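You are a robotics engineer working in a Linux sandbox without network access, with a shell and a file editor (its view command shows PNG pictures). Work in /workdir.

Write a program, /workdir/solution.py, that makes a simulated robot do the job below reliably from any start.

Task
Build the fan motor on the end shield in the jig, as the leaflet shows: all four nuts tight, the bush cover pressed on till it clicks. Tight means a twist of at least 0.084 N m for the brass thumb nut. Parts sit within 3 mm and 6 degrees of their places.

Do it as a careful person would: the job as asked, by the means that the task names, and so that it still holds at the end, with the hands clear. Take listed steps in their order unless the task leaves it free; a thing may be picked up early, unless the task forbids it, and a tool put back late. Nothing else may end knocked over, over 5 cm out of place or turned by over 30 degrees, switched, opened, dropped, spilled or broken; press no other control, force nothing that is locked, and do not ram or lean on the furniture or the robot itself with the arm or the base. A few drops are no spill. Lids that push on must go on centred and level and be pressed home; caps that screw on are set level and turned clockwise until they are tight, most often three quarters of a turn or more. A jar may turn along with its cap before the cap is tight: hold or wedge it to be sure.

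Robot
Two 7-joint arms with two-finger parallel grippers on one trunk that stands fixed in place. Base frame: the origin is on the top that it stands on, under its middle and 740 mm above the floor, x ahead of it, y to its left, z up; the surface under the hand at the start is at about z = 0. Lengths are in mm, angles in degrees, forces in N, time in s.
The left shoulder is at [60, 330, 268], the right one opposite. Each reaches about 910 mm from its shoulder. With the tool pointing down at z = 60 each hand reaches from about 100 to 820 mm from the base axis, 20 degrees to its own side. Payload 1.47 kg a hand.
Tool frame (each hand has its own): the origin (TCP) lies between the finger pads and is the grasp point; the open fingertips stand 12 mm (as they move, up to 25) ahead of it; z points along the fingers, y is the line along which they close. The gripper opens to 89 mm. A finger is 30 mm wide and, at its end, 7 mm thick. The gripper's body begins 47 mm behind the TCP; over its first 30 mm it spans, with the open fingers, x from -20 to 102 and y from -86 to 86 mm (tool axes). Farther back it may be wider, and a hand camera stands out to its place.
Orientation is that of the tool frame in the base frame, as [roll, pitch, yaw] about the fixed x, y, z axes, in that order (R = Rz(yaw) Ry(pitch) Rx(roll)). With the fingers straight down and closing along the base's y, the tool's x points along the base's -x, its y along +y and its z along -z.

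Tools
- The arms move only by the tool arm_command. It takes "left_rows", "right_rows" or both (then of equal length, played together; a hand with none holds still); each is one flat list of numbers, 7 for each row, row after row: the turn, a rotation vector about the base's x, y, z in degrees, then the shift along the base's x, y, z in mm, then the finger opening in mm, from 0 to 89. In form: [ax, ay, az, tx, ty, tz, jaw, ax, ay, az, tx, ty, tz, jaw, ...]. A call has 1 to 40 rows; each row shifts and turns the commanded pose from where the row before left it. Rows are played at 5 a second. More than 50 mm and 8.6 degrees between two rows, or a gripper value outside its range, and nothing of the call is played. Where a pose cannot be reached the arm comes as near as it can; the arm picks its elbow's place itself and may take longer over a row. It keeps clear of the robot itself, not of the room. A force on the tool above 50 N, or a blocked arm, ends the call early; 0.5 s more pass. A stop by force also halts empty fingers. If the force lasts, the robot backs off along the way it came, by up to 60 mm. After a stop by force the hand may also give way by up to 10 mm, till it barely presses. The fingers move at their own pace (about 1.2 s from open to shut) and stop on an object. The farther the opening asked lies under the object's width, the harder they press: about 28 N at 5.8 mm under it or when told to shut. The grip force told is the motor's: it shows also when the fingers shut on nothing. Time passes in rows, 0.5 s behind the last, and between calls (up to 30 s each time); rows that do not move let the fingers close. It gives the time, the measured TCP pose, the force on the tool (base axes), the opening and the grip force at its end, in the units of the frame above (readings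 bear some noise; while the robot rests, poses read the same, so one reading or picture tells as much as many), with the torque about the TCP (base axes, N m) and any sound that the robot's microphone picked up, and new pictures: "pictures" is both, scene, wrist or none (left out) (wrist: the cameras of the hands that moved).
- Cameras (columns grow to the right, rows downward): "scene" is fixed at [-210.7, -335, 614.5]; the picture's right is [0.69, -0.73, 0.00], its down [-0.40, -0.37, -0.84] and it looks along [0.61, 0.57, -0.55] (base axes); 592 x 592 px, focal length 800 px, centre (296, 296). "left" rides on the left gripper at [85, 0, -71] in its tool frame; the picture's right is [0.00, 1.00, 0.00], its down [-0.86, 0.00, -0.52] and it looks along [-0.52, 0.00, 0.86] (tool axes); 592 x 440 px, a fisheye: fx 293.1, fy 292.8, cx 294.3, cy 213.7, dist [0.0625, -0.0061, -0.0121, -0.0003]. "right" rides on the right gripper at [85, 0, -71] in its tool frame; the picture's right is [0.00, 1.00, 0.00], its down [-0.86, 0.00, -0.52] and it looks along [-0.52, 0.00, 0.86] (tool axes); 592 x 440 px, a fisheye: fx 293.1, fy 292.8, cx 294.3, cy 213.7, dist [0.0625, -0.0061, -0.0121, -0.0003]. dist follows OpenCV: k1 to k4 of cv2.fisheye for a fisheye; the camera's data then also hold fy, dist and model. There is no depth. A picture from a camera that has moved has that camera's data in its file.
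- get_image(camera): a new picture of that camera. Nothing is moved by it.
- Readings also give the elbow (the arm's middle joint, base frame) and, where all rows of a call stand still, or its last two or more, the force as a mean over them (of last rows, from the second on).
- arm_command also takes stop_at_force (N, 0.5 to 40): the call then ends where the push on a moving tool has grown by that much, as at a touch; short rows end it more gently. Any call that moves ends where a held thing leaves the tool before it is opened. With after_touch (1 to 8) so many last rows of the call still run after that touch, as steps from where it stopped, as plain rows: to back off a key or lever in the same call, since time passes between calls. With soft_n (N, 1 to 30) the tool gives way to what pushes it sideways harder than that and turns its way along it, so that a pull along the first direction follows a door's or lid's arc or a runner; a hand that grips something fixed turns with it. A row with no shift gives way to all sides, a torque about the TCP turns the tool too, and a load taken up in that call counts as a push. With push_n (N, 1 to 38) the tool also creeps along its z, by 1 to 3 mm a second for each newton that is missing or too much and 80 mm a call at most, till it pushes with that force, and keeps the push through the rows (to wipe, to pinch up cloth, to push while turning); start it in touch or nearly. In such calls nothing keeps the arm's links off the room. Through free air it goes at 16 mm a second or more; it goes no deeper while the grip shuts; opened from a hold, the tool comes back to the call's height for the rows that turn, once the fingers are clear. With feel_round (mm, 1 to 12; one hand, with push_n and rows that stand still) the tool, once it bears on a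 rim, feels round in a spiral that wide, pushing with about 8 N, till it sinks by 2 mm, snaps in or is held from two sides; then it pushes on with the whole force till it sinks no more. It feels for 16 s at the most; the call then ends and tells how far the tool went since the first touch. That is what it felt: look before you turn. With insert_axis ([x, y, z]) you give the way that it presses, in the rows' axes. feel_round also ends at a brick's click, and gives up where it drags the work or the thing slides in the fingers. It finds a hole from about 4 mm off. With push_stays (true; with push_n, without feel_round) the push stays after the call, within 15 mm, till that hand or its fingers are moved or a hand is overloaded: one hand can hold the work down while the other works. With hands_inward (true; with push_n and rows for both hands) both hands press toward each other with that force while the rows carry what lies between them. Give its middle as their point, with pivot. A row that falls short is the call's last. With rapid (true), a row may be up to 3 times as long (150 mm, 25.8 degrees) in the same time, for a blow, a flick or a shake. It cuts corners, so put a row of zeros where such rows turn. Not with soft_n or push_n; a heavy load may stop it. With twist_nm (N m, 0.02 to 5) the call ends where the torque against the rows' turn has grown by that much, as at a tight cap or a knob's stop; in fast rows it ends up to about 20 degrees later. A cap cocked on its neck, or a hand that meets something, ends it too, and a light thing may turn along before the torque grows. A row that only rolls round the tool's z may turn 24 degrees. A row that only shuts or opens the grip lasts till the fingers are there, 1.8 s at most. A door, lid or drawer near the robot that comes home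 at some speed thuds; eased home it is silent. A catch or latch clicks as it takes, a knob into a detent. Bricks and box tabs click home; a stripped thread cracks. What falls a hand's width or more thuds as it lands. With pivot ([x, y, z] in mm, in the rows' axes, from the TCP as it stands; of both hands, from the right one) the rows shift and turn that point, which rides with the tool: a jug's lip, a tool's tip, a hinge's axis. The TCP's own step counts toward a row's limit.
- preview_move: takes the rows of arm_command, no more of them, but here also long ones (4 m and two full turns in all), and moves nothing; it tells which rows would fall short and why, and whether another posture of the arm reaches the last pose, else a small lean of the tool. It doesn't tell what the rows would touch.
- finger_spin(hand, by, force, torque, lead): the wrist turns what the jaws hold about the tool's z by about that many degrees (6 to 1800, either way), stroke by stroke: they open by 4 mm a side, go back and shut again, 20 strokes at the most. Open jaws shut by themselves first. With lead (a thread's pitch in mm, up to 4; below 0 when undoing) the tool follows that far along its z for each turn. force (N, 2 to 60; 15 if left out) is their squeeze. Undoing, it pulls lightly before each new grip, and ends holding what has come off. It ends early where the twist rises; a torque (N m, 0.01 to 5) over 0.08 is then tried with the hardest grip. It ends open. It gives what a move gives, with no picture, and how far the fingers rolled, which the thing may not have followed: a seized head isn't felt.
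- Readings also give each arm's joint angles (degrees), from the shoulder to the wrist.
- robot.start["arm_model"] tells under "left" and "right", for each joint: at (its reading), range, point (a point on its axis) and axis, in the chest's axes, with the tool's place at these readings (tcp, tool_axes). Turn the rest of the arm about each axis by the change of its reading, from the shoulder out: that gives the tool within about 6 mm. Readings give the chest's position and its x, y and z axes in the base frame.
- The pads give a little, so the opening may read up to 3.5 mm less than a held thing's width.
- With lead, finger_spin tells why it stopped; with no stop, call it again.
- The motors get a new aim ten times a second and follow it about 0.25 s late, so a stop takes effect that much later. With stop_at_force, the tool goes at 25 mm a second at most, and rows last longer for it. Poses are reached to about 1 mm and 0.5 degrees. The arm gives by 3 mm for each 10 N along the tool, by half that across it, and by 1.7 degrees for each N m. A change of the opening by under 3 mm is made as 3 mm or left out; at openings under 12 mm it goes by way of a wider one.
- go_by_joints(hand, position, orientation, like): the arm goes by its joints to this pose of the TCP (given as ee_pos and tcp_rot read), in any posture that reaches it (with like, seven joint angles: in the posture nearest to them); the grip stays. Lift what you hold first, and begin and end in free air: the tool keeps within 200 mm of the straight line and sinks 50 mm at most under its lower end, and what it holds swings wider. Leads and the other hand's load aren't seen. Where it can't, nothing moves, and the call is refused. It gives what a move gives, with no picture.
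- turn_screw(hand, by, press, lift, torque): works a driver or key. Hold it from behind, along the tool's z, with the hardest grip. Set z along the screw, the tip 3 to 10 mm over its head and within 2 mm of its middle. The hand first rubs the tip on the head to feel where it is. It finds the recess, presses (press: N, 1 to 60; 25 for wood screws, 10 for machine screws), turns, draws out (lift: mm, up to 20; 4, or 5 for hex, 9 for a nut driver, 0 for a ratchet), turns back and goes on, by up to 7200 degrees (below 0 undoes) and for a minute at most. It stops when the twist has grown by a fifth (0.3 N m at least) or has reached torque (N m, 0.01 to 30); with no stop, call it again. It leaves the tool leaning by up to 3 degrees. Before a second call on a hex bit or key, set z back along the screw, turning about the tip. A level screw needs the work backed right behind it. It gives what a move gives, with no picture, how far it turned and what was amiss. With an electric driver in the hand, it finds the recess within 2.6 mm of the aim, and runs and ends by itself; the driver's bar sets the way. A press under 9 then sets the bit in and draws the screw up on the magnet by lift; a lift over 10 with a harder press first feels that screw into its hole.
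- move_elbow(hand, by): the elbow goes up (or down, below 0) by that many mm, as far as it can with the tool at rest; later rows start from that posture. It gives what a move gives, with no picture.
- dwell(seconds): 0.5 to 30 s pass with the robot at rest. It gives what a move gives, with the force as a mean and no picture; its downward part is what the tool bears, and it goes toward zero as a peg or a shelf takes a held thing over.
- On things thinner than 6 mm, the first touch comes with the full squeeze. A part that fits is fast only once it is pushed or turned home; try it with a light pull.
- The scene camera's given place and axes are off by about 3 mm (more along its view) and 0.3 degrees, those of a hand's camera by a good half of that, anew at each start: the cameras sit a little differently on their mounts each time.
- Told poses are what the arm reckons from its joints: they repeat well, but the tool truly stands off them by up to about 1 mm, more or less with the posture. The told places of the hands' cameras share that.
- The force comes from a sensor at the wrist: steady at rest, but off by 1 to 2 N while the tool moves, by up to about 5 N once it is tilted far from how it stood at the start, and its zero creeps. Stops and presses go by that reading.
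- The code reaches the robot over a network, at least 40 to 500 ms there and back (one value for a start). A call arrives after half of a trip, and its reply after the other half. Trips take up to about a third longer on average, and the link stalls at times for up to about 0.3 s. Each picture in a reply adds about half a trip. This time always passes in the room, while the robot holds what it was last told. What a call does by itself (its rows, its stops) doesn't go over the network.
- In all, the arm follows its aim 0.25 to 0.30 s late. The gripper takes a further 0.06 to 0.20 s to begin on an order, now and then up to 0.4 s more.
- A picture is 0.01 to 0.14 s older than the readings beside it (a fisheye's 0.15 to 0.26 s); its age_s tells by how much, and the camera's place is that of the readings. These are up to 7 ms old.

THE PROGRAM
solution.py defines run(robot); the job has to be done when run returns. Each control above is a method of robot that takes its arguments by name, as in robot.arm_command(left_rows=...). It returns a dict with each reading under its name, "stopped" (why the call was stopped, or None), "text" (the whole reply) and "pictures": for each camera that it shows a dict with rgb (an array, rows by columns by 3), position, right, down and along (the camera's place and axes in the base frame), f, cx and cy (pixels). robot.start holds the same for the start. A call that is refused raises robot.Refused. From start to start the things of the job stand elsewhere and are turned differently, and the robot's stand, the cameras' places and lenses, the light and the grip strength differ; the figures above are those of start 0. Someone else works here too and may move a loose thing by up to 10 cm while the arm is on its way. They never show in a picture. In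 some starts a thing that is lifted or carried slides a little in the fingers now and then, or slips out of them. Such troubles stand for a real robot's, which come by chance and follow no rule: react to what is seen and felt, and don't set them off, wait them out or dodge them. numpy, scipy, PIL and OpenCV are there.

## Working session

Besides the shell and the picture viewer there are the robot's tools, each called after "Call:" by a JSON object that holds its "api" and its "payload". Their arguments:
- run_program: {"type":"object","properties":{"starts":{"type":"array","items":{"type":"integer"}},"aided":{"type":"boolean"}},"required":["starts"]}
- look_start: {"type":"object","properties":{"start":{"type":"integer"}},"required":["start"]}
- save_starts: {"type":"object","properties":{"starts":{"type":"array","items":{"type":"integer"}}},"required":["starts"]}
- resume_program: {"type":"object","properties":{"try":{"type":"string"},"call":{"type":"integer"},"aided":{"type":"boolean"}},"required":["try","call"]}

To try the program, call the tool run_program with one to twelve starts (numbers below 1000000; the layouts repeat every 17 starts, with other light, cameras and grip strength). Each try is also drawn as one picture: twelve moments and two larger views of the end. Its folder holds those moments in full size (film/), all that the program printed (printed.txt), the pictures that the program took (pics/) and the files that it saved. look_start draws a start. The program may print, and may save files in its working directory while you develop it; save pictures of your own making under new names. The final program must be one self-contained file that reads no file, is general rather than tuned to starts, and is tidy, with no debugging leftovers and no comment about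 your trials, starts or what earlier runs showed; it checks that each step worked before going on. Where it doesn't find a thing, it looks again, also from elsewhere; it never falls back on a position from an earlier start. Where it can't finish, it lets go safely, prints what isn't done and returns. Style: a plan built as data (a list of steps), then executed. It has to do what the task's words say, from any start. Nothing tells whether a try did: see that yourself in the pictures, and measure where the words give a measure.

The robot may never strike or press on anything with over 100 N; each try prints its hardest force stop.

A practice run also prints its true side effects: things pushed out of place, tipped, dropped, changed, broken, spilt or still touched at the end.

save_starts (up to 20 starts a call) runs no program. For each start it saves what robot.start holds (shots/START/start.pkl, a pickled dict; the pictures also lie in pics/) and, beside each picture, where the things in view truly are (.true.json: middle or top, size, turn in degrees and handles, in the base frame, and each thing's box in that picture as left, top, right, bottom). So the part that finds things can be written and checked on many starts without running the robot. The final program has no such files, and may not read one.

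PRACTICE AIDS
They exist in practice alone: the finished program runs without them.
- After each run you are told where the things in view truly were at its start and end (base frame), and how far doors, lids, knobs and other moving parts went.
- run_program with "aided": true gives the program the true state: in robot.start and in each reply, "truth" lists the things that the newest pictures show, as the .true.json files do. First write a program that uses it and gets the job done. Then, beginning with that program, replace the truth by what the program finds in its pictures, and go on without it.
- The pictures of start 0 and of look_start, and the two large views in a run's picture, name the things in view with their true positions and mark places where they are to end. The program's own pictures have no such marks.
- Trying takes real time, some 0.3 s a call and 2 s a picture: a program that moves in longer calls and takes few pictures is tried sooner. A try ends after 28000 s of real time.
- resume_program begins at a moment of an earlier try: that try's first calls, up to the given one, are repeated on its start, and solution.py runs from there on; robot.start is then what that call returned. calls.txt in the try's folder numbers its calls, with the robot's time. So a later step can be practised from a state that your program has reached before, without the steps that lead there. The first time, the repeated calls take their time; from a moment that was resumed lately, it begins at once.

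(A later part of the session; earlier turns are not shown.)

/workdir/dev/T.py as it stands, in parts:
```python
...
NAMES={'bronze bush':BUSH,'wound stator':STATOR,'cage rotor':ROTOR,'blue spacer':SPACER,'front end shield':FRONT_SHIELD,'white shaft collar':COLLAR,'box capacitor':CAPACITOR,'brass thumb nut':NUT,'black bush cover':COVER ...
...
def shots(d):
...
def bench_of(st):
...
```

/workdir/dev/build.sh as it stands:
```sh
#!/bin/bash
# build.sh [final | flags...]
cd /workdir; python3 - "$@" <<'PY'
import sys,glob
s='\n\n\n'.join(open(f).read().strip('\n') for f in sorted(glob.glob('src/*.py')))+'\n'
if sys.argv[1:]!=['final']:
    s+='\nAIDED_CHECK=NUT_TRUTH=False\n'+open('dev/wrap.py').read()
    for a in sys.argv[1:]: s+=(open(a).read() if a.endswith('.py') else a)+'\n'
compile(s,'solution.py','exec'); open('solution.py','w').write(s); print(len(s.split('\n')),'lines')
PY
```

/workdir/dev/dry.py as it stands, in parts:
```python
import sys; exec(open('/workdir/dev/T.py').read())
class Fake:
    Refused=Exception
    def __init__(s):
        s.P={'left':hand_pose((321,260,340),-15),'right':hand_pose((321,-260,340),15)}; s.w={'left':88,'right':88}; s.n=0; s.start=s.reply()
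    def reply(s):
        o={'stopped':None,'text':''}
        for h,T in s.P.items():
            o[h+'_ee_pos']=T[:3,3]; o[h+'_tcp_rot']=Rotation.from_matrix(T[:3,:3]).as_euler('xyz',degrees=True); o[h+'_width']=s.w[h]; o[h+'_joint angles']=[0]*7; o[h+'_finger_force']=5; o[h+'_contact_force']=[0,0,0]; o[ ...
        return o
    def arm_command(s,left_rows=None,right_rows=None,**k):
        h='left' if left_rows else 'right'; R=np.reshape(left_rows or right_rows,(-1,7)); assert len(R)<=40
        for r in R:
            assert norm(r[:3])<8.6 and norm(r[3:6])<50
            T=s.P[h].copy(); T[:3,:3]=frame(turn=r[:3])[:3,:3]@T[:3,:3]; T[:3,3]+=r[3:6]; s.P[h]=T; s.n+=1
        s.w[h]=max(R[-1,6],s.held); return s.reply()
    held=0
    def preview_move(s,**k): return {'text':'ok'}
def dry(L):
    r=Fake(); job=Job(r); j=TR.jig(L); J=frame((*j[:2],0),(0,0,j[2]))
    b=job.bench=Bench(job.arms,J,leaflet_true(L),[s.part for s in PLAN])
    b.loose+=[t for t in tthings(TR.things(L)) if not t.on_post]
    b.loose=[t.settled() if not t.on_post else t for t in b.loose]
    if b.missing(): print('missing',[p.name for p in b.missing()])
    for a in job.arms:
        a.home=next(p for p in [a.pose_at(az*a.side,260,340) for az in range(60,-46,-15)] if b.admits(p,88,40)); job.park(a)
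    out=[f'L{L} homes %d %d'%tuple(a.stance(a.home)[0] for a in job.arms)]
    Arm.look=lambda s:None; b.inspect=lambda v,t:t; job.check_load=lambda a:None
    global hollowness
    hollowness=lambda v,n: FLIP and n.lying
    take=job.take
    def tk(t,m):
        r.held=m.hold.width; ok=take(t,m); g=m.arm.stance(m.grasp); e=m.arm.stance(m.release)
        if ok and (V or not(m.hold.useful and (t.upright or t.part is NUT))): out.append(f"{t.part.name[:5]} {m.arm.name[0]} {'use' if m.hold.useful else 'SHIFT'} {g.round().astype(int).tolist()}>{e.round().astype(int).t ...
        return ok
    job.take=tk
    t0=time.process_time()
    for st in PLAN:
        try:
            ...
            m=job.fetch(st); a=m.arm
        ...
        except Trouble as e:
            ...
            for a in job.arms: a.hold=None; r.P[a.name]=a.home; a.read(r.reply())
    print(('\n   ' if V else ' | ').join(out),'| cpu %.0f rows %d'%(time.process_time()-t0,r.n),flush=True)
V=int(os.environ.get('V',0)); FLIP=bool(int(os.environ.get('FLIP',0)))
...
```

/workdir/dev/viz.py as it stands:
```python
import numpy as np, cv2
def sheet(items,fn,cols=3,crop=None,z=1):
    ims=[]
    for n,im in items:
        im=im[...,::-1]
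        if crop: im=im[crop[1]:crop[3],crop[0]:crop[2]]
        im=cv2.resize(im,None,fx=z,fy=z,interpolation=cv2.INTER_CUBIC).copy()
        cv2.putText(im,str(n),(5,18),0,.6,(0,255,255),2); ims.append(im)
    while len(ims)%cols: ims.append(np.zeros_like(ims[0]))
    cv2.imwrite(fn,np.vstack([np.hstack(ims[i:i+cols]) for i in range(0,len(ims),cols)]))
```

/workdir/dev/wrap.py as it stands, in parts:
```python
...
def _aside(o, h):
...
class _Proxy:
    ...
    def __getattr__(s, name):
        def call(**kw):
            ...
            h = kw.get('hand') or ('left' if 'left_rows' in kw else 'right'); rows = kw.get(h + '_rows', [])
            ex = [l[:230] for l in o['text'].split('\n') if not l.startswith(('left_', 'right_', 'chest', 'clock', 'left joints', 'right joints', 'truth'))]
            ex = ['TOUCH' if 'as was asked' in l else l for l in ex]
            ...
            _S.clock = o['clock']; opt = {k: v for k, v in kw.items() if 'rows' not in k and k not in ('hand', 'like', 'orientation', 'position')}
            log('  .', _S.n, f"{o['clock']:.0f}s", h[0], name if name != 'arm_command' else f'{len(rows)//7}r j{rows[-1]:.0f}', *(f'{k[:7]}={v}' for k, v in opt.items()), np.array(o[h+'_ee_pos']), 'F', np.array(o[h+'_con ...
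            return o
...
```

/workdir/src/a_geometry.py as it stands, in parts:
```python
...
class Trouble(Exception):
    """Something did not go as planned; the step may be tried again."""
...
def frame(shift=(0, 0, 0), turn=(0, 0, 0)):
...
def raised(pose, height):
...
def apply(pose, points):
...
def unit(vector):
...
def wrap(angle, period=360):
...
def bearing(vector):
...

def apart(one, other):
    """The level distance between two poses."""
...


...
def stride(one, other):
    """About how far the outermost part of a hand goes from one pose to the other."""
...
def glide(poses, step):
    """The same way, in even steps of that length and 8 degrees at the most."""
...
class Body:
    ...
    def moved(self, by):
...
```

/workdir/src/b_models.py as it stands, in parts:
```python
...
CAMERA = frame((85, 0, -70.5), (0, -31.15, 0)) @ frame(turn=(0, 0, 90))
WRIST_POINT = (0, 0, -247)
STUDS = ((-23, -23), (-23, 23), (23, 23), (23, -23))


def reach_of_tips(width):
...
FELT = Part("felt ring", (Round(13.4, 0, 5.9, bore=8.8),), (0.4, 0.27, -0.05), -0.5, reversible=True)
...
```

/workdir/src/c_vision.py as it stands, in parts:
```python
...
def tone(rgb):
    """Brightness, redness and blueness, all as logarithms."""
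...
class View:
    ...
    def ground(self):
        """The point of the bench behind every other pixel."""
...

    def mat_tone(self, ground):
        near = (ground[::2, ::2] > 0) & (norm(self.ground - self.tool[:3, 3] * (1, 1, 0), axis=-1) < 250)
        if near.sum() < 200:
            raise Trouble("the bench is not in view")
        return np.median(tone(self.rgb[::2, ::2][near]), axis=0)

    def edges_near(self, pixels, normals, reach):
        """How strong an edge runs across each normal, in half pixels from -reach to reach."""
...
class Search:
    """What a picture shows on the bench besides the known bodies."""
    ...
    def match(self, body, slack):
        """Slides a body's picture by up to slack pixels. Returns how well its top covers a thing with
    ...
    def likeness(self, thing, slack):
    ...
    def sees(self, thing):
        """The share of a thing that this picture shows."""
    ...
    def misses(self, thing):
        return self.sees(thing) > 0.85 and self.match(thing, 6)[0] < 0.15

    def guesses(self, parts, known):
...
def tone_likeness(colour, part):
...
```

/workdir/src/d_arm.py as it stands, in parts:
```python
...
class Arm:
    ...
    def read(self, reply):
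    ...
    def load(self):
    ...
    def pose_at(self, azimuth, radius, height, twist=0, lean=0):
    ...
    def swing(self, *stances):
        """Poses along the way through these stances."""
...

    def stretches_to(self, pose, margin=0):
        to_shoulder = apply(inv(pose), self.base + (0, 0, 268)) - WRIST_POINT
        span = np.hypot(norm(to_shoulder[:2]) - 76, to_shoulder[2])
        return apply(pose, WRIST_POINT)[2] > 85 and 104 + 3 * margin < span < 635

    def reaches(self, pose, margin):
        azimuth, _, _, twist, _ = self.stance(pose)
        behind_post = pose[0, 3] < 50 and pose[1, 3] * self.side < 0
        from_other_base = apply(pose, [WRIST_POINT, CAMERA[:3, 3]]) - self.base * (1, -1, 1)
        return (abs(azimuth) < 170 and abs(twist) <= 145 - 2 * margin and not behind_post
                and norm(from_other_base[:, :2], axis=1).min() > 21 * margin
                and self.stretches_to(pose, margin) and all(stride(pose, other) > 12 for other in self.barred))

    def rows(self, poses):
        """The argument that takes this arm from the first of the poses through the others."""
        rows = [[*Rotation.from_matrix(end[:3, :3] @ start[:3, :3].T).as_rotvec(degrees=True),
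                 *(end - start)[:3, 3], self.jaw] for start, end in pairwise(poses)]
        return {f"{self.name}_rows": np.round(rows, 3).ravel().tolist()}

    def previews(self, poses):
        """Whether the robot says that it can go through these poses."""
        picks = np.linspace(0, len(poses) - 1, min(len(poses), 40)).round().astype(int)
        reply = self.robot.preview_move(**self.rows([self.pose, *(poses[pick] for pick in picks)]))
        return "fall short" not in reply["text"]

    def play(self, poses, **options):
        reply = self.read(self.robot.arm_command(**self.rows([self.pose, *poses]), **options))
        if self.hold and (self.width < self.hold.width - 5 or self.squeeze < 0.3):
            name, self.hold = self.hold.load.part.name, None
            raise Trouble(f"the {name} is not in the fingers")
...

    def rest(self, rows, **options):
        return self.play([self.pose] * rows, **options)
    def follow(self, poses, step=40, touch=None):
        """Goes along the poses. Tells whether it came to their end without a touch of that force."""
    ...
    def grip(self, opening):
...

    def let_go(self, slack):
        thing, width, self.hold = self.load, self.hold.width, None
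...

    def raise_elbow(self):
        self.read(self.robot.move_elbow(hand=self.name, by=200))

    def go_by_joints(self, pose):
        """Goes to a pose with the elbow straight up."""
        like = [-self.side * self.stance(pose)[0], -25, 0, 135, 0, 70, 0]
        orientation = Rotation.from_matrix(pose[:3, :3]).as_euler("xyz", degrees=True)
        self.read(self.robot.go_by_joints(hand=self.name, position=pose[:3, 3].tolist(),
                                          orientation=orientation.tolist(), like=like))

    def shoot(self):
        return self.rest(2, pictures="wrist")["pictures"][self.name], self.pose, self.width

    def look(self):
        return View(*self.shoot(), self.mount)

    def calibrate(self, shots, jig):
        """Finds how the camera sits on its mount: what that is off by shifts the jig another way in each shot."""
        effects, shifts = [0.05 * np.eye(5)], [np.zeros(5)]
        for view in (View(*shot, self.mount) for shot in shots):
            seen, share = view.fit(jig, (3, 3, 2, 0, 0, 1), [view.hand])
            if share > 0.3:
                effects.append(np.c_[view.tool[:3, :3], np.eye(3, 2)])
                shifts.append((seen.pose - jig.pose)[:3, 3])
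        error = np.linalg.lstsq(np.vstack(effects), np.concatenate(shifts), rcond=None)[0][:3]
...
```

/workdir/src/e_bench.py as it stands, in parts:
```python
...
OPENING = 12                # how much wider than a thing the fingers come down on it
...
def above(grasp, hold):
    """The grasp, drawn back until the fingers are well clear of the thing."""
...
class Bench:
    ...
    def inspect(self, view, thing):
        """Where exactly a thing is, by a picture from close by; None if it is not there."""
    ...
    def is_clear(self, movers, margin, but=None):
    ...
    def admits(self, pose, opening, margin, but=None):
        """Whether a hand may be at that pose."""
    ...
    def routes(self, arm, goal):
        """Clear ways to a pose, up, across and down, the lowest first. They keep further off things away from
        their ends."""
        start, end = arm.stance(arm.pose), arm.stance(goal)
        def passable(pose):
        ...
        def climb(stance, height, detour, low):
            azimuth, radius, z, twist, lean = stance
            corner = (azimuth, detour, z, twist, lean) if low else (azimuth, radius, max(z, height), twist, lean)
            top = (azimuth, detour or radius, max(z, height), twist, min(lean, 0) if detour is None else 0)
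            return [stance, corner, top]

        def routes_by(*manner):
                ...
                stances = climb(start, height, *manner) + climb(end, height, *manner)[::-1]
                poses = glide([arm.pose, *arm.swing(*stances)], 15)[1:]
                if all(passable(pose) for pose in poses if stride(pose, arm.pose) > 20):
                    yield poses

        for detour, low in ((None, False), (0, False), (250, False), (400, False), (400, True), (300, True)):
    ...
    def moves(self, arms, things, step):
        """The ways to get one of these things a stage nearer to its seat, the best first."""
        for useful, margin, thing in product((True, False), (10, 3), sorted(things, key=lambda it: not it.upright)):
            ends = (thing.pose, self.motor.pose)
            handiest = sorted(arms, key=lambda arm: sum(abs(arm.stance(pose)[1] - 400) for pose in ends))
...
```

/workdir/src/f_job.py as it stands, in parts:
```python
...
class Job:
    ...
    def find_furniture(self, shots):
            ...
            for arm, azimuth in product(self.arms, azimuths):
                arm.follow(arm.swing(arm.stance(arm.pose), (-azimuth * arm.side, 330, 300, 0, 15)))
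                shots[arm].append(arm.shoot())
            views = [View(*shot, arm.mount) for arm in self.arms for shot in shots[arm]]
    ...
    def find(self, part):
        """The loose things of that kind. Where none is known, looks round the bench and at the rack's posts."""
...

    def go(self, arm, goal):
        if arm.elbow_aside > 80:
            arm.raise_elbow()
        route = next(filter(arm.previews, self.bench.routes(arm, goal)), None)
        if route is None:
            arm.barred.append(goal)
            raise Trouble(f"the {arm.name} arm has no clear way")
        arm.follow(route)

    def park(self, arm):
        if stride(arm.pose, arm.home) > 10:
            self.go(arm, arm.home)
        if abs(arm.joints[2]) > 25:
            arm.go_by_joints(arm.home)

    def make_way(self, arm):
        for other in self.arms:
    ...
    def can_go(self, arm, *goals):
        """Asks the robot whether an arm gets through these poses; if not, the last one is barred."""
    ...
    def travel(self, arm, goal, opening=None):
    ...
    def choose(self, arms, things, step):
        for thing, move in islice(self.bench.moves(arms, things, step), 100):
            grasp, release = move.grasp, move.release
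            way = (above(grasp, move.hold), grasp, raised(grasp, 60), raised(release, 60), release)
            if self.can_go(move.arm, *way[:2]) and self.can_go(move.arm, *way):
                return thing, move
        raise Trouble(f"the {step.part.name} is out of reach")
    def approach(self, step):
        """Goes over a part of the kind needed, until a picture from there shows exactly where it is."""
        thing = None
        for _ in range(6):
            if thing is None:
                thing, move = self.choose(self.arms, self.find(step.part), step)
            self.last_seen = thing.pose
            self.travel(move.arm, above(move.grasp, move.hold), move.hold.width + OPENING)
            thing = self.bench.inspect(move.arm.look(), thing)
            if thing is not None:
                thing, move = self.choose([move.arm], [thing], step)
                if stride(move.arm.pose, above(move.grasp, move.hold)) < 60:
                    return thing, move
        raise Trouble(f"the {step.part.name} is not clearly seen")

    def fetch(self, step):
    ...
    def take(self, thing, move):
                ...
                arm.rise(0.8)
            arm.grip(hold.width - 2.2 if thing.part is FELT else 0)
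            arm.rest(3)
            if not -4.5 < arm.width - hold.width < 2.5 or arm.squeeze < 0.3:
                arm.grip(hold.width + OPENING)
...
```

```bash
cd /workdir; cat > dev/ed.py <<'EOF'
def sub(f, old, new, count=1):
    s=open(f).read(); assert old in s, (f, old[:60]); open(f,'w').write(s.replace(old,new,count))
def between(f, a, b, new):
    s=open(f).read(); i=s.index(a); j=s.index(b,i+1); open(f,'w').write(s[:i]+new+s[j:])
A,B,C,D,E,F=[f'/workdir/src/{n}.py' for n in 'a_geometry b_models c_vision d_arm e_bench f_job'.split()]
EOF
python3 - <<'EOF'
exec(open('/workdir/dev/ed.py').read())
sub(B,"WRIST_POINT = (0, 0, -247)\n","""WRIST_POINT = (0, 0, -247)
SHOULDER = (0, 0, 268)      # from an arm's base
UPPER_ARM, FOREARM, CRANK = 297.7, 351.2, 76
""")
between(C,"    def mat_tone(self, ground):","    def edges_near",'''    def mat_tone(self, ground):
        away = norm(self.ground - self.tool[:3, 3] * (1, 1, 0), axis=-1) + 1e4 * (ground[::2, ::2] == 0)
        return np.median(tone(self.rgb[::2, ::2][away <= max(250, np.percentile(away, 1))]), axis=0)

''')
between(D,"    def stretches_to(self","    def rows(self",'''    def stretches_to(self, pose, margin=0):
        to_shoulder = apply(inv(pose), self.base + SHOULDER) - WRIST_POINT
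        span = np.hypot(norm(to_shoulder[:2]) - CRANK, to_shoulder[2])
        return apply(pose, WRIST_POINT)[2] > 85 and 104 + 3 * margin < span < 635

    def reaches(self, pose, margin):
        azimuth, _, _, twist, _ = self.stance(pose)
        behind_post = pose[0, 3] < 50 and pose[1, 3] * self.side < 0
        from_other_base = apply(pose, [WRIST_POINT, CAMERA[:3, 3]]) - self.base * (1, -1, 1)
        return (abs(azimuth) < 170 and abs(twist) <= 145 - 2 * margin and not behind_post
                and norm(from_other_base[:, :2], axis=1).min() > min(65 * margin, 210)
                and self.stretches_to(pose, margin) and all(stride(pose, other) > 12 for other in self.barred))

    def posture(self, pose):
        """The joint angles that give a pose with the elbow straight up."""
        tool = pose[:3, [2, 1, 0]] * (1, -1, 1)
        wrist = apply(pose, WRIST_POINT) - self.base - SHOULDER
        ahead = wrist
        for _ in range(10):
            point = wrist - CRANK * unit(ahead - tool[:, 0] * (ahead @ tool[:, 0]))
            azimuth, slope, span = bearing(point), bearing((norm(point[:2]), point[2])), norm(point)
            upper = slope + corner(UPPER_ARM, span, FOREARM) + 10.2
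            lower = slope - corner(FOREARM, span, UPPER_ARM) - 12.7
            forearm = Rotation.from_euler("ZY", (azimuth, -lower), degrees=True).as_matrix()
            ahead = forearm[:, 0]
        roll, bend, spin = Rotation.from_matrix(forearm.T @ tool).as_euler("XYX", degrees=True)
        return [-self.side * azimuth, 90 - upper, 0, upper - lower, -self.side * roll, bend, -self.side * spin]

''')
sub(A,'''def apart(one, other):''','''def corner(one, other, opposite):
    """The angle between two sides of a triangle."""
    return np.degrees(np.arccos(np.clip((one ** 2 + other ** 2 - opposite ** 2) / (2 * one * other), -1, 1)))


def apart(one, other):''')
between(D,"    def play(self","    def rest(self",'''    def check(self, reply):
        """Reads a move's reply, and finds out whether the held thing is lost."""
        self.read(reply)
        if self.hold and (self.width < self.hold.width - 5 or self.squeeze < 0.3):
            name, self.hold = self.hold.load.part.name, None
            raise Trouble(f"the {name} is not in the fingers")
        return reply

    def play(self, poses, **options):
        return self.check(self.robot.arm_command(**self.rows([self.pose, *poses]), **options))

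''')
between(D,"    def raise_elbow(self","    def shoot(self",'''    def raise_elbow(self):
        self.check(self.robot.move_elbow(hand=self.name, by=200))

    def go_by_joints(self, pose):
        orientation = Rotation.from_matrix(pose[:3, :3]).as_euler("xyz", degrees=True)
        reply = self.check(self.robot.go_by_joints(hand=self.name, position=pose[:3, 3].tolist(),
                                                   orientation=orientation.tolist(), like=self.posture(pose)))
        if stride(self.pose, pose) > 15:
            raise Trouble(f"the {self.name} arm was stopped: {reply['stopped']}")

    def sweep(self, stances):
        """Goes through the stances. Where the hand turns, it goes by the joints, so that the elbow stays up,
        in hops short enough to keep to the way."""
        for start, end in pairwise(stances):
            azimuth, radius, height, twist, lean = abs(end - start)
            if azimuth + twist + lean > 12:
                leaning = max(abs(start[4]), abs(end[4]))
                hops = max(azimuth / 60, np.hypot(radius, height) / 130, twist * leaning / 1700, lean / 20)
                for stance in np.linspace(start, end, int(hops) + 2)[1:]:
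                    self.go_by_joints(self.pose_at(*stance))
            elif stride(self.pose, self.pose_at(*end)) > 2:
                self.follow([self.pose_at(*end)])

''')
sub(D,'''    def let_go(self, slack):''','''    def close(self, opening):
        """Shuts the fingers on a thing, and waits until they are at rest."""
        self.grip(opening)
        for _ in range(5):
            before = self.width
            self.rest(3)
            if abs(self.width - before) < 0.7:
                return

    def let_go(self, slack):''')
sub(E,'''"""Clear ways to a pose, up, across and down, the lowest first. They keep further off things away from
        their ends."""''','''"""Clear ways to a pose as lists of stances: up, across and down, the lowest first. They keep further
        off things away from their ends."""''')
sub(E,'''            corner = (azimuth, detour, z, twist, lean) if low else (azimuth, radius, max(z, height), twist, lean)
            top = (azimuth, detour or radius, max(z, height), twist, min(lean, 0) if detour is None else 0)
            return [stance, corner, top]
''','''            bend = (azimuth, detour, z, twist, lean) if low else (azimuth, radius, max(z, height), twist, lean)
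            top = (azimuth, detour or radius, max(z, height), twist, min(lean, 0) if detour is None else 0)
            return [stance, np.array(bend), np.array(top)]
''')
sub(E,'''                poses = glide([arm.pose, *arm.swing(*stances)], 15)[1:]
                if all(passable(pose) for pose in poses if stride(pose, arm.pose) > 20):
                    yield poses
''','''                if all(passable(pose) for pose in glide(arm.swing(*stances), 15) if stride(pose, arm.pose) > 20):
                    yield stances
''')
sub(E,'''        for useful, margin, thing in product((True, False), (10, 3), sorted(things, key=lambda it: not it.upright)):
''','''        manners = (*product((True, False), (10, 3)), (True, 2), (False, 2))
        for (useful, margin), thing in product(manners, sorted(things, key=lambda thing: not thing.upright)):
''')
sub(F,'''                arm.follow(arm.swing(arm.stance(arm.pose), (-azimuth * arm.side, 330, 300, 0, 15)))
''','''                arm.go_by_joints(arm.pose_at(-azimuth * arm.side, 330, 300, 0, 15))
''')
between(F,"    def go(self, arm, goal):","    def make_way",'''    def go(self, arm, goal):
        if arm.elbow_aside > 50:
            arm.raise_elbow()
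        with suppress(arm.robot.Refused):
            for route in self.bench.routes(arm, goal):
                if arm.previews(arm.swing(*route)):
                    return arm.sweep(route)
        arm.barred.append(goal)
        raise Trouble(f"the {arm.name} arm has no clear way")

    def park(self, arm):
        if stride(arm.pose, arm.home) > 10:
            self.go(arm, arm.home)

''')
sub(F,'''            grasp, release = move.grasp, move.release
            way = (above(grasp, move.hold), grasp, raised(grasp, 60), raised(release, 60), release)
            if self.can_go(move.arm, *way[:2]) and self.can_go(move.arm, *way):
''','''            clear = above(move.grasp, move.hold)
            ways = ((raised(clear, 75), clear, move.grasp), (raised(move.release, 75), move.release))
            if all(self.can_go(move.arm, *way) for way in ways):
''')
between(F,"        thing = None\n        for _ in range(6):","        raise Trouble(f\"the {step.part.name} is not clearly seen",'''        thing = None
        for _ in range(6):
            seen_before = thing is not None
            if not seen_before:
                thing, move = self.choose(self.arms, self.find(step.part), step)
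            self.last_seen = thing.pose
            self.travel(move.arm, above(move.grasp, move.hold), move.hold.width + OPENING)
            thing = self.bench.inspect(move.arm.look(), thing)
            if thing is not None:
                thing, move = self.choose([move.arm], [thing], step)
                if seen_before or stride(move.arm.pose, above(move.grasp, move.hold)) < 60:
                    return thing, move
''')
sub(F,'''            arm.grip(hold.width - 2.2 if thing.part is FELT else 0)
            arm.rest(3)
''','''            arm.close(hold.width - 2.2 if thing.part is FELT else 0)
''')
s=open('/workdir/dev/dry.py').read()
s=s.replace("    held=0\n",'''    held=0; hops=0; worst=(0,); lim=np.zeros(7); j6=(180,0); gap=(99,)
    def go_by_joints(s,hand,position,orientation,like):
        T=frame(position,Rotation.from_euler('xyz',orientation,degrees=True).as_rotvec(degrees=True)); arm=s.job.arms[hand=='right']
        q0,q1=np.array(arm.posture(s.P[hand])),np.array(like); K=KIN[hand]; M=K.fk(q1)[0]
        if stride(M,T)>8: print('IK off',round(stride(M,T)),arm.stance(T).round(),q1.round())
        a,b=arm.stance(s.P[hand].copy()),arm.stance(T); A0=K.fk(q0)[0]
        for u in (.25,.5,.75):
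            Q=K.fk(q0+(q1-q0)*u)[0]; N=arm.pose_at(*(a+(b-a)*u)); d=max(norm(apply(Q,p)-apply(N,p)) for p in [(0,0,25),(110,0,-80)])
            s.worst=max(s.worst,(round(d),a.round().tolist(),b.round().tolist()))
            for m in (0,3,6):
                if not s.job.bench.admits(Q,arm.width,m) or arm.hold and not s.job.bench.is_clear([arm.hold.load.moved(Q)],m): s.gap=min(s.gap,(m,a.round().tolist(),b.round().tolist())); break
        s.lim=np.maximum(s.lim,abs(q1)); s.j6=min(s.j6[0],q1[5]),max(s.j6[1],q1[5]); s.hops+=1; s.P[hand]=T; return s.reply()
''').replace("r=Fake(); job=Job(r);","r=Fake(); job=r.job=Job(r);").replace("Refused=Exception","Refused=OSError")
s=s.replace("'| cpu %.0f rows %d'%(time.process_time()-t0,r.n)","'| cpu %.0f rows %d hops %d'%(time.process_time()-t0,r.n,r.hops),*(['\\n     dev',r.worst,'gap',r.gap,'lim',r.lim.round(),np.round(r.j6)] if os.environ.get('K') else [])")
s=s.replace("class Fake:","import kin; _m=pickle.load(open('/workdir/shots/0/start.pkl','rb'))['arm_model']; KIN={h:kin.Kin(_m[h]) for h in ('left','right')}\nclass Fake:")
open('/workdir/dev/dry.py','w').write(s)
EOF
export OMP_NUM_THREADS=1 K=1; (python3 dev/dry.py 0 1 2 3 4 5 6 7 8 > /tmp/d1.txt 2>&1 &  python3 dev/dry.py 9 10 11 12 13 14 15 16 > /tmp/d2.txt 2>&1; wait); cat /tmp/d1.txt /tmp/d2.txt | sed 's/\.0//g' | cut -c1-330
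```

```text
L0 homes 59 -29 | rotor l SHIFT [10, 146, 104, 0, -10]>[14, 283, 104, 0, -10] | cpu 5 rows 818 hops 121 
     dev (8, [-9, 327, 119, 38, -0], [-17, 232, 146, 17, 0]) gap (99,) lim [ 86.  59.   0. 183.  85.  89. 159.] [28. 89.]
L1 homes 29 -59 | rotor l SHIFT [-58, 99, 104, 5, -20]>[-42, 287, 104, 0, -20] | nut r SHIFT [0, 172, 30, -69, -20]>[-2, 285, 30, 0, -20] | cpu 5 rows 867 hops 144 
     dev (16, [-5, 178, 70, -64, -20], [-2, 285, 60, 0, -20]) gap (99,) lim [111.  57.   0. 175.  81.  89. 162.] [27. 89.]
L2 homes 45 -59 | capac l SHIFT [-82, 538, 39, 96, -20]>[-73, 525, 39, 44, -20] | rotor l use [-17, 292, 31, -72, -20]>[8, 512, 31, -62, 70] | front l SHIFT [-80, 337, 30, 42, -20]>[-72, 411, 30, 43, -20] | cpu 5 rows 944 hops 128 
     dev (10, [-48, 358, 170, -42, 0], [-78, 350, 127, 40, -20]) gap (99,) lim [ 90.  47.   0. 172.  85.  89. 162.] [27. 89.]
L3 homes 59 -45 | front l SHIFT [15, 187, 34, -40, -10]>[62, 283, 34, 0, -10] | nut l SHIFT [-75, 150, 30, 22, -20]>[-76, 284, 30, 47, -20] | cpu 7 rows 877 hops 117 
     dev (13, [19, 327, 130, 11, -0], [-35, 203, 139, 35, 0]) gap (99,) lim [106.  67.   0. 174.  81.  89. 162.] [27. 89.]
L4 homes 59 14 | rotor l use [2, 373, 31, -137, -20]>[16, 392, 31, -62, 70] | front l SHIFT [-83, 153, 28, 82, -30]>[-66, 297, 28, 0, -30] | nut l SHIFT [-29, 202, 31, 97, -40]>[-52, 285, 31, 2, -40] | cpu 8 rows 949 hops 132 
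     dev (10, [-50, 231, 134, 27, -15], [-73, 159, 99, 72, -30]) gap (99,) lim [110.  43.   0. 176.  81.  89. 163.] [27. 89.]
L5 homes 59 14 | nut l SHIFT [-79, 306, 30, 109, -20]>[-74, 325, 30, 0, -20] | bush l SHIFT [-40, 182, 31, -2, -10]>[-50, 283, 31, 0, -10] | cpu 7 rows 865 hops 116 
     dev (9, [-5, 402, 120, -7, 0], [-27, 288, 173, -18, 0]) gap (99,) lim [ 82.  53.   0. 180.  85.  89. 162.] [27. 89.]
L6 homes 45 -59 | nut r SHIFT [3, 109, 31, -39, -40]>[6, 293, 31, 0, -40] | nut r SHIFT [80, 528, 30, -115, -20]>[87, 440, 30, 89, -20] | bush l SHIFT [-154, 114, 31, 35, -30]>[76, 280, 31, -88, -30] | cpu 7 rows 997 hops 141 
     dev (10, [17, 262, 210, -10, -0], [-10, 264, 81, -20, 0]) gap (99,) lim [134.  50.   0. 171.  81. 115. 162.] [ 27. 115.]
L7 homes 59 -45 | front l SHIFT [-24, 170, 32, 14, -10]>[46, 293, 32, 0, -10] | nut l SHIFT [-76, 563, 29, 87, -10]>[-75, 521, 29, 46, -10] | cover l SHIFT [-56, 173, 32, 6, -10]>[-66, 283, 32, 0, -10] | cpu 5 rows 918 hops 140 
     dev (11, [-8, 513, 291, -48, -0], [-42, 639, 267, -73, 0]) gap (99,) lim [ 78.  50.   0. 180.  85.  89. 162.] [27. 89.]
L8 homes 59 14 | front l SHIFT [-28, 124, 32, 40, -30]>[-58, 288, 32, 0, -30] | cpu 7 rows 826 hops 111 
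     dev (9, [-23, 410, 132, -51, 0], [-27, 288, 146, -18, 0]) gap (99,) lim [ 82.  47.   0. 171.  81.  89. 162.] [27. 89.]
L9 homes 45 -59 | stato l SHIFT [-65, 182, 35, 18, -10]>[-66, 283, 35, 0, -10] | rotor l SHIFT [-7, 319, 35, -30, 0]>[-29, 273, 35, -117, 0] | rotor l use [-32, 266, 31, -114, -20]>[8, 472, 31, -62, 70] | cpu 6 rows 931 hops 147 
     dev (11, [-36, 257, 136, -110, -20], [-14, 365, 136, -86, -10]) gap (99,) lim [ 74.  44.   0. 172.  85.  89. 162.] [27. 89.]
L10 homes 59 -59 | rotor l SHIFT [-39, 414, 35, 41, 0]>[-44, 458, 35, -43, 0] | rotor l use [-45, 463, 31, -42, -20]>[-52, 512, 31, 62, 70] | nut r SHIFT [89, 435, 27, -116, 0]>[77, 400, 27, 1, 0] | colla l SHIFT [-74, 190, 29, -5, -10]>[-74, 283, 29, 0, -10] | cpu 5 rows 984 hops 145 
     dev (10, [-49, 288, 140, 49, 0], [-39, 414, 110, 41, -0]) gap (99,) lim [106.  53.   0. 183.  86.  89. 162.] [27. 89.]
L11 homes 59 14 | cover l SHIFT [-45, 181, 32, -7, -10]>[-58, 283, 32, 0, -10] | cpu 7 rows 820 hops 109 
     dev (9, [-62, 388, 154, -27, -0], [-26, 267, 179, -19, 0]) gap (99,) lim [ 83.  48.   0. 175.  55.  89. 157.] [32. 89.]
L12 homes 45 -59 | stato l SHIFT [25, 151, 34, 34, -20]>[38, 286, 34, 0, -20] | bush l SHIFT [-32, 166, 29, -5, -10]>[-32, 290, 29, 43, -10] | cpu 4 rows 865 hops 112 
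     dev (13, [29, 170, 98, 30, -20], [38, 286, 64, 0, -20]) gap (99,) lim [110.  48.   0. 178.  85.  89. 162.] [27. 89.]
L13 homes 29 -59 | nut l SHIFT [-82, 152, 30, 24, -20]>[-74, 285, 30, 0, -20] | bush r SHIFT [85, 580, 31, -135, -30]>[77, 487, 31, -44, -30] | cpu 6 rows 866 hops 126 
     dev (16, [36, 465, 189, -89, -20], [84, 567, 113, -134, -30]) gap (99,) lim [110.  75.   0. 177.  81.  89. 162.] [27. 89.]
L14 homes 59 14 | nut l SHIFT [-87, 356, 31, 85, -40]>[-74, 369, 31, 45, -40] | cpu 7 rows 821 hops 119 
     dev (8, [-17, 398, 135, -13, 0], [-27, 282, 139, -18, 0]) gap (99,) lim [ 82.  50.   0. 180.  85.  89. 162.] [27. 89.]
L15 homes 59 -14 | stato l SHIFT [102, 173, 34, 64, -20]>[86, 286, 34, 0, -20] | bush l SHIFT [-41, 135, 30, -6, -20]>[-50, 287, 30, 0, -20] | cpu 5 rows 870 hops 122 
     dev (16, [109, 185, 98, 57, -20], [86, 286, 64, 0, -20]) gap (99,) lim [125.  78.   0. 181.  85.  89. 162.] [27. 89.]
L16 homes 59 -45 | space l SHIFT [-70, 123, 30, 7, -20]>[-74, 317, 30, 0, -20] | front l SHIFT [-3, 176, 34, -18, -10]>[46, 283, 34, 0, -10] | bush l SHIFT [-43, 168, 31, -13, -10]>[-66, 283, 31, 0, -10] | cpu 6 rows 938 hops 143 
     dev (10, [-43, 175, 68, -13, -10], [-66, 283, 61, 0, -10]) gap (99,) lim [106.  50.   0. 177.  85.  89. 162.] [27. 89.]
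```

```bash
cd /workdir; python3 - <<'EOF'
exec(open('/workdir/dev/ed.py').read())
sub(E,'''                if all(passable(pose) for pose in glide(arm.swing(*stances), 15) if stride(pose, arm.pose) > 20):
''','''                if all(arm.stretches_to(pose, 14) for pose in arm.swing(*stances[2:4])) and all(
                        passable(pose) for pose in glide(arm.swing(*stances), 15) if stride(pose, arm.pose) > 20):
''')
EOF
cat dev/T.py | cut -c1-220 | head -50
```

```text
import sys,pickle,glob,os,time; sys.path.insert(0,'/workdir/dev')
for f in sorted(glob.glob('/workdir/src/*.py')): exec(compile(open(f).read(),f,'exec'))
from viz import sheet
import truth as TR
np.set_printoptions(precision=2,suppress=True,linewidth=200)
NAMES={'bronze bush':BUSH,'wound stator':STATOR,'cage rotor':ROTOR,'blue spacer':SPACER,'front end shield':FRONT_SHIELD,'white shaft collar':COLLAR,'box capacitor':CAPACITOR,'brass thumb nut':NUT,'black bush cover':COVER
def true_pose(t):
    p=NAMES[t['name']]; h=t['size'][2]
    if t['tilt']>45: return frame(t['centre'],(0,0,t['yaw']+((90 if t['centre'][:2]==[404,268] else -90) if p is ROTOR else 0)))@frame(turn=(0,-90,0))@frame((0,0,-h/2))
    return frame((*t['centre'][:2],t['foot_top_z'][0]),(0,0,t['yaw']+(90 if p is CAPACITOR else 0)))
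def sets():
    for d in sorted(glob.glob('/workdir/runs/01[03]_start*')): yield int(d.split('start')[1]),pickle.load(open(d+'/P.pkl','rb'))
def mk(c,mount=None): return View(c,c['tool'],c['w'],CAMERA if mount is None else mount)
def overlay(v,bodies,size=300,pad=10,col=((0,255,255),(255,0,255)),blockers=()):
    uv=[v.project(p[v.shows(p,blockers)]) for p in (b.outline(v.eye)[0] for b in bodies)]; a=np.vstack(uv)
    if not len(a): return np.zeros((size,size,3),np.uint8)
    lo,hi=a.min(0)-pad,a.max(0)+pad; c=(lo+hi)/2; h=max(hi-lo)/2; k=size/(2*h); A=np.array([[k,0,-k*(c[0]-h)],[0,k,-k*(c[1]-h)]])
    im=cv2.warpAffine(v.rgb,A,(size,size),flags=cv2.INTER_CUBIC); im=(255*(np.clip(im,0,255)/255.)**.7).astype(np.uint8)
    for i,u in enumerate(uv):
        for p in u: cv2.circle(im,tuple(np.round((A@[*p,1])*16).astype(int)),10,col[i%len(col)],-1,cv2.LINE_AA,4)
    return im
def leaflet_true(s):
    for _,P in sets():
        if _%17!=s%17: continue
        for n,c in P.items():
            if n[0] in 'lrc':
                for t in c['truth']:
                    if 'leaflet' in t['name']: return frame((*t['centre'][:2],0),(0,0,t['yaw']+90))@frame((-96.5,0,0))
def known_true(s,P):
    J=P['J']; K=[Body(ROBOT,np.eye(4)),Body(JIG+REAR_SHIELD+RACK+WALLS+BEYOND_BENCH,J)]
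    K+=[Body(p.shape,J@frame((120,y,20))) for p,y in ((WASHER,165),(FELT,220),(FELT,275))]
    L=leaflet_true(s)
    return K+([Body(LEAFLET,L)] if L is not None else [Body(LEAFLET,J@frame((190,0,0)))])

def calibrated():
    if os.path.exists('/workdir/dev/cal.pkl'): C=pickle.load(open('/workdir/dev/cal.pkl','rb'))
    else:
        C={}
        for s,P in sets():
            for h in ('left','right'):
                vs=[mk(c) for n,c in P.items() if n[0]==h[0]]
                sh=np.median([-(inv(v.tool)@v.fit(Body(pad_shape(v.width),v.tool),(1.5,1.5,1.5,0,0,0),axes=v.tool)[0].pose)[:3,3] for v in vs],0)
                M=frame(sh)@CAMERA
                cs=[mk(c,M) for n,c in P.items() if n[0]=='c' and c['hand']==h and c['of']['name']=='jig']
                z=np.mean([v.fit(Body(JIG+REAR_SHIELD,P['J']),(2,2,2,0,0,1),[v.hand])[0].pose[2,3] for v in cs]) if cs else -.5
                C[s,h]=(M,z)
        pickle.dump(C,open('/workdir/dev/cal.pkl','wb'))
    for s,P in sets():
        V={}
        for n,c in P.items():
```

```bash
cd /workdir; sed -n '51,80p' dev/T.py | cut -c1-250; cat > dev/t16.py <<'EOF'
exec(open('/workdir/dev/T.py').read())
from collections import defaultdict
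R=defaultdict(list)
for d in sys.argv[1:]:
    for k,(m,v) in enumerate(shots(d)):
        if m['tag'] not in('fetch','find') or not m['truth'] or k%2: continue
        b=bench_of(m['state']); s=Search(v,[*b.room,b.motor,*b.rings])
        for t in b.loose:
            c=[x for x in m['truth'] if NAMES.get(x['name']) is t.part and norm(x['centre']-t.middle)<6]
            if c and not t.on_post and s.sees(t)>.85: R[t.part.name].append((s.match(t,6)[0],s.likeness(t,6)[0],norm(v.eye-t.middle)))
for n,r in R.items():
    r=np.array(r); print(n,len(r),'match',np.percentile(r[:,0],[0,3,50]),'like',np.percentile(r[:,1],[0,3,50]),'dist of low',r[r[:,1]<.15,2].round()[:8])
EOF
```

```text
            if n[0] in 'lrc':
                M,z=C[s,c['hand']]; V[n]=View(c,raised(c['tool'],-z),c['w'],M); V[n].truth=[t for t in c['truth'] if t['name'] in NAMES]; V[n].of=c.get('of')
        yield s,P,V
W=[CAPACITOR,BUSH,BUSH,STATOR,ROTOR,SPACER,FRONT_SHIELD,NUT,NUT,NUT,NUT,COVER,COLLAR]
LEAF={0:(225,-8,-3),1:(223,52,-2),2:(220,-20,0),3:(223,-4,-1),4:(177,-36,-6),5:(217,-32,4),6:(205,94,0),7:(216,59,-4),8:(235,12,0),9:(202,-4,-2),10:(226,-8,3),11:(225,-28,2),12:(235,-88,1),13:(210,-76,-2),14:(207,8,1),15:(222,56,4),16:(219,20,-2)}
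def leaflet_true(s):
    j=TR.jig(s); l=LEAF[s%17]; return frame((*j[:2],0),(0,0,j[2]))@frame((*l[:2],0),(0,0,l[2]))
def tthings(ts): return [Thing(NAMES[t['name']].shape,true_pose(t),NAMES[t['name']]) for t in ts if t['name'] in NAMES]

import hashlib
PARTS={p.name:p for p in NAMES.values()}
def meta(d):
    out=[]
    with open(d+'/meta.pkl','rb') as f:
        while True:
            try: out.append(pickle.load(f))
            except EOFError: return out
def shots(d):
    ims={}
    for f in glob.glob(d+'/pics/*.png'):
        im=np.ascontiguousarray(cv2.imread(f)[...,::-1]); ims[hashlib.md5(im.tobytes()).hexdigest()]=im
    out=[]
    for m in meta(d):
        if m['kind']=='shot' and m['md5'] in ims:
            m['cam']['rgb']=ims[m['md5']]; m['view']=View(m['cam'],m['tool'],m['w'],m['mount']); out.append(m)
    return out
def bench_of(st):
    b=Bench((),st['room_jig'],st['leaflet'],[s.part for s in PLAN]); b.motor=Body(b.motor.shape,st['jig'])
    for s in PLAN[:st['step']]: b.build(s)
    b.loose=[Thing(PARTS[n].shape,p,PARTS[n],k) for n,p,k in st['loose']]; return b
```

```bash
cd /workdir; export OMP_NUM_THREADS=1; sed -i 's/for k,(m,v) in enumerate(shots(d)):/for k,m in enumerate(shots(d)):\n        v=m["view"]/' dev/t16.py; time python3 dev/t16.py runs/016_start{4,52,56,58,59,61,63,64,65}
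```

```text
collar 38 match [0.66 0.67 0.99] like [0.61 0.63 0.99] dist of low []
bush 69 match [0.51 0.65 0.99] like [0.26 0.56 0.95] dist of low []
nut 152 match [0.45 0.62 0.97] like [0.08 0.2  0.69] dist of low [165. 157. 441. 166.]
stator 12 match [0.78 0.79 0.88] like [0.56 0.59 0.87] dist of low []
rotor 12 match [0.62 0.65 0.82] like [0.62 0.65 0.81] dist of low []
cover 94 match [0.66 0.87 0.94] like [0.66 0.79 0.92] dist of low []
spacer 20 match [0.74 0.79 1.  ] like [0.52 0.57 0.97] dist of low []
front shield 11 match [0.57 0.57 0.73] like [0.56 0.56 0.72] dist of low []
capacitor 10 match [0.63 0.67 0.86] like [0.43 0.52 0.86] dist of low []
real	2m0.357s
user	1m56.424s
sys	0m3.500s
```

```bash
cd /workdir; grep -h "^SURVEY" runs/016_start*/log.txt | sed 's/.*missing//' | sort | uniq -c; python3 - <<'EOF'
exec(open('/workdir/dev/ed.py').read())
sub(C,'''        return self.sees(thing) > 0.85 and self.match(thing, 6)[0] < 0.15
''','''        """Whether the picture shows that a thing is gone from its place."""
        if self.sees(thing) < 0.85:
            return False
        score, _, colour = self.match(thing, 6)
        return score < 0.15 or tone_likeness(colour, thing.part) < 0.07
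''')
sub('/workdir/dev/wrap.py',"'left joints', 'right joints', 'truth'))]","'left joints', 'right joints', 'truth', 'head pan', 'hardest press', 'stops so far'))]")
sub('/workdir/dev/wrap.py',"""'e%.0f/%.0f' % (o[h+'_joint angles'][2], _aside(o, h)), *ex)""","""'e%.0f/%.0f' % (o[h+'_joint angles'][2], _aside(o, h)), *ex, *(['OFF', np.round(kw['like']), np.round(o[h+'_joint angles'])] if 'like' in kw and max(abs(np.subtract(kw['like'], o[h+'_joint angles']))) > 8 else []))""")
EOF
export OMP_NUM_THREADS=1; K=1 python3 dev/dry.py 15 0 | cut -c1-250; dev/build.sh AIDED_CHECK=True
```

```text
     11  []
L15 homes 59 -14 | stato l SHIFT [102, 173, 34, 64, -20]>[86, 286, 34, 0, -20] | bush l SHIFT [-41, 135, 30, -6, -20]>[-50, 287, 30, 0, -20] | cpu 5 rows 879 hops 122 
     dev (16, [109.0, 185.0, 98.0, 57.0, -20.0], [86.0, 286.0, 64.0, 0.0, -20.0]) gap (99,) lim [125.  78.   0. 178.  85.  89. 159.] [28. 89.]
L0 homes 59 -29 | rotor l SHIFT [10, 146, 104, 0, -10]>[14, 283, 104, 0, -10] | cpu 4 rows 826 hops 120 
     dev (8, [-9.0, 327.0, 119.0, 38.0, -0.0], [-17.0, 232.0, 146.0, 17.0, 0.0]) gap (99,) lim [ 86.  59.   0. 178.  85.  89. 159.] [28. 89.]
1570 lines
```

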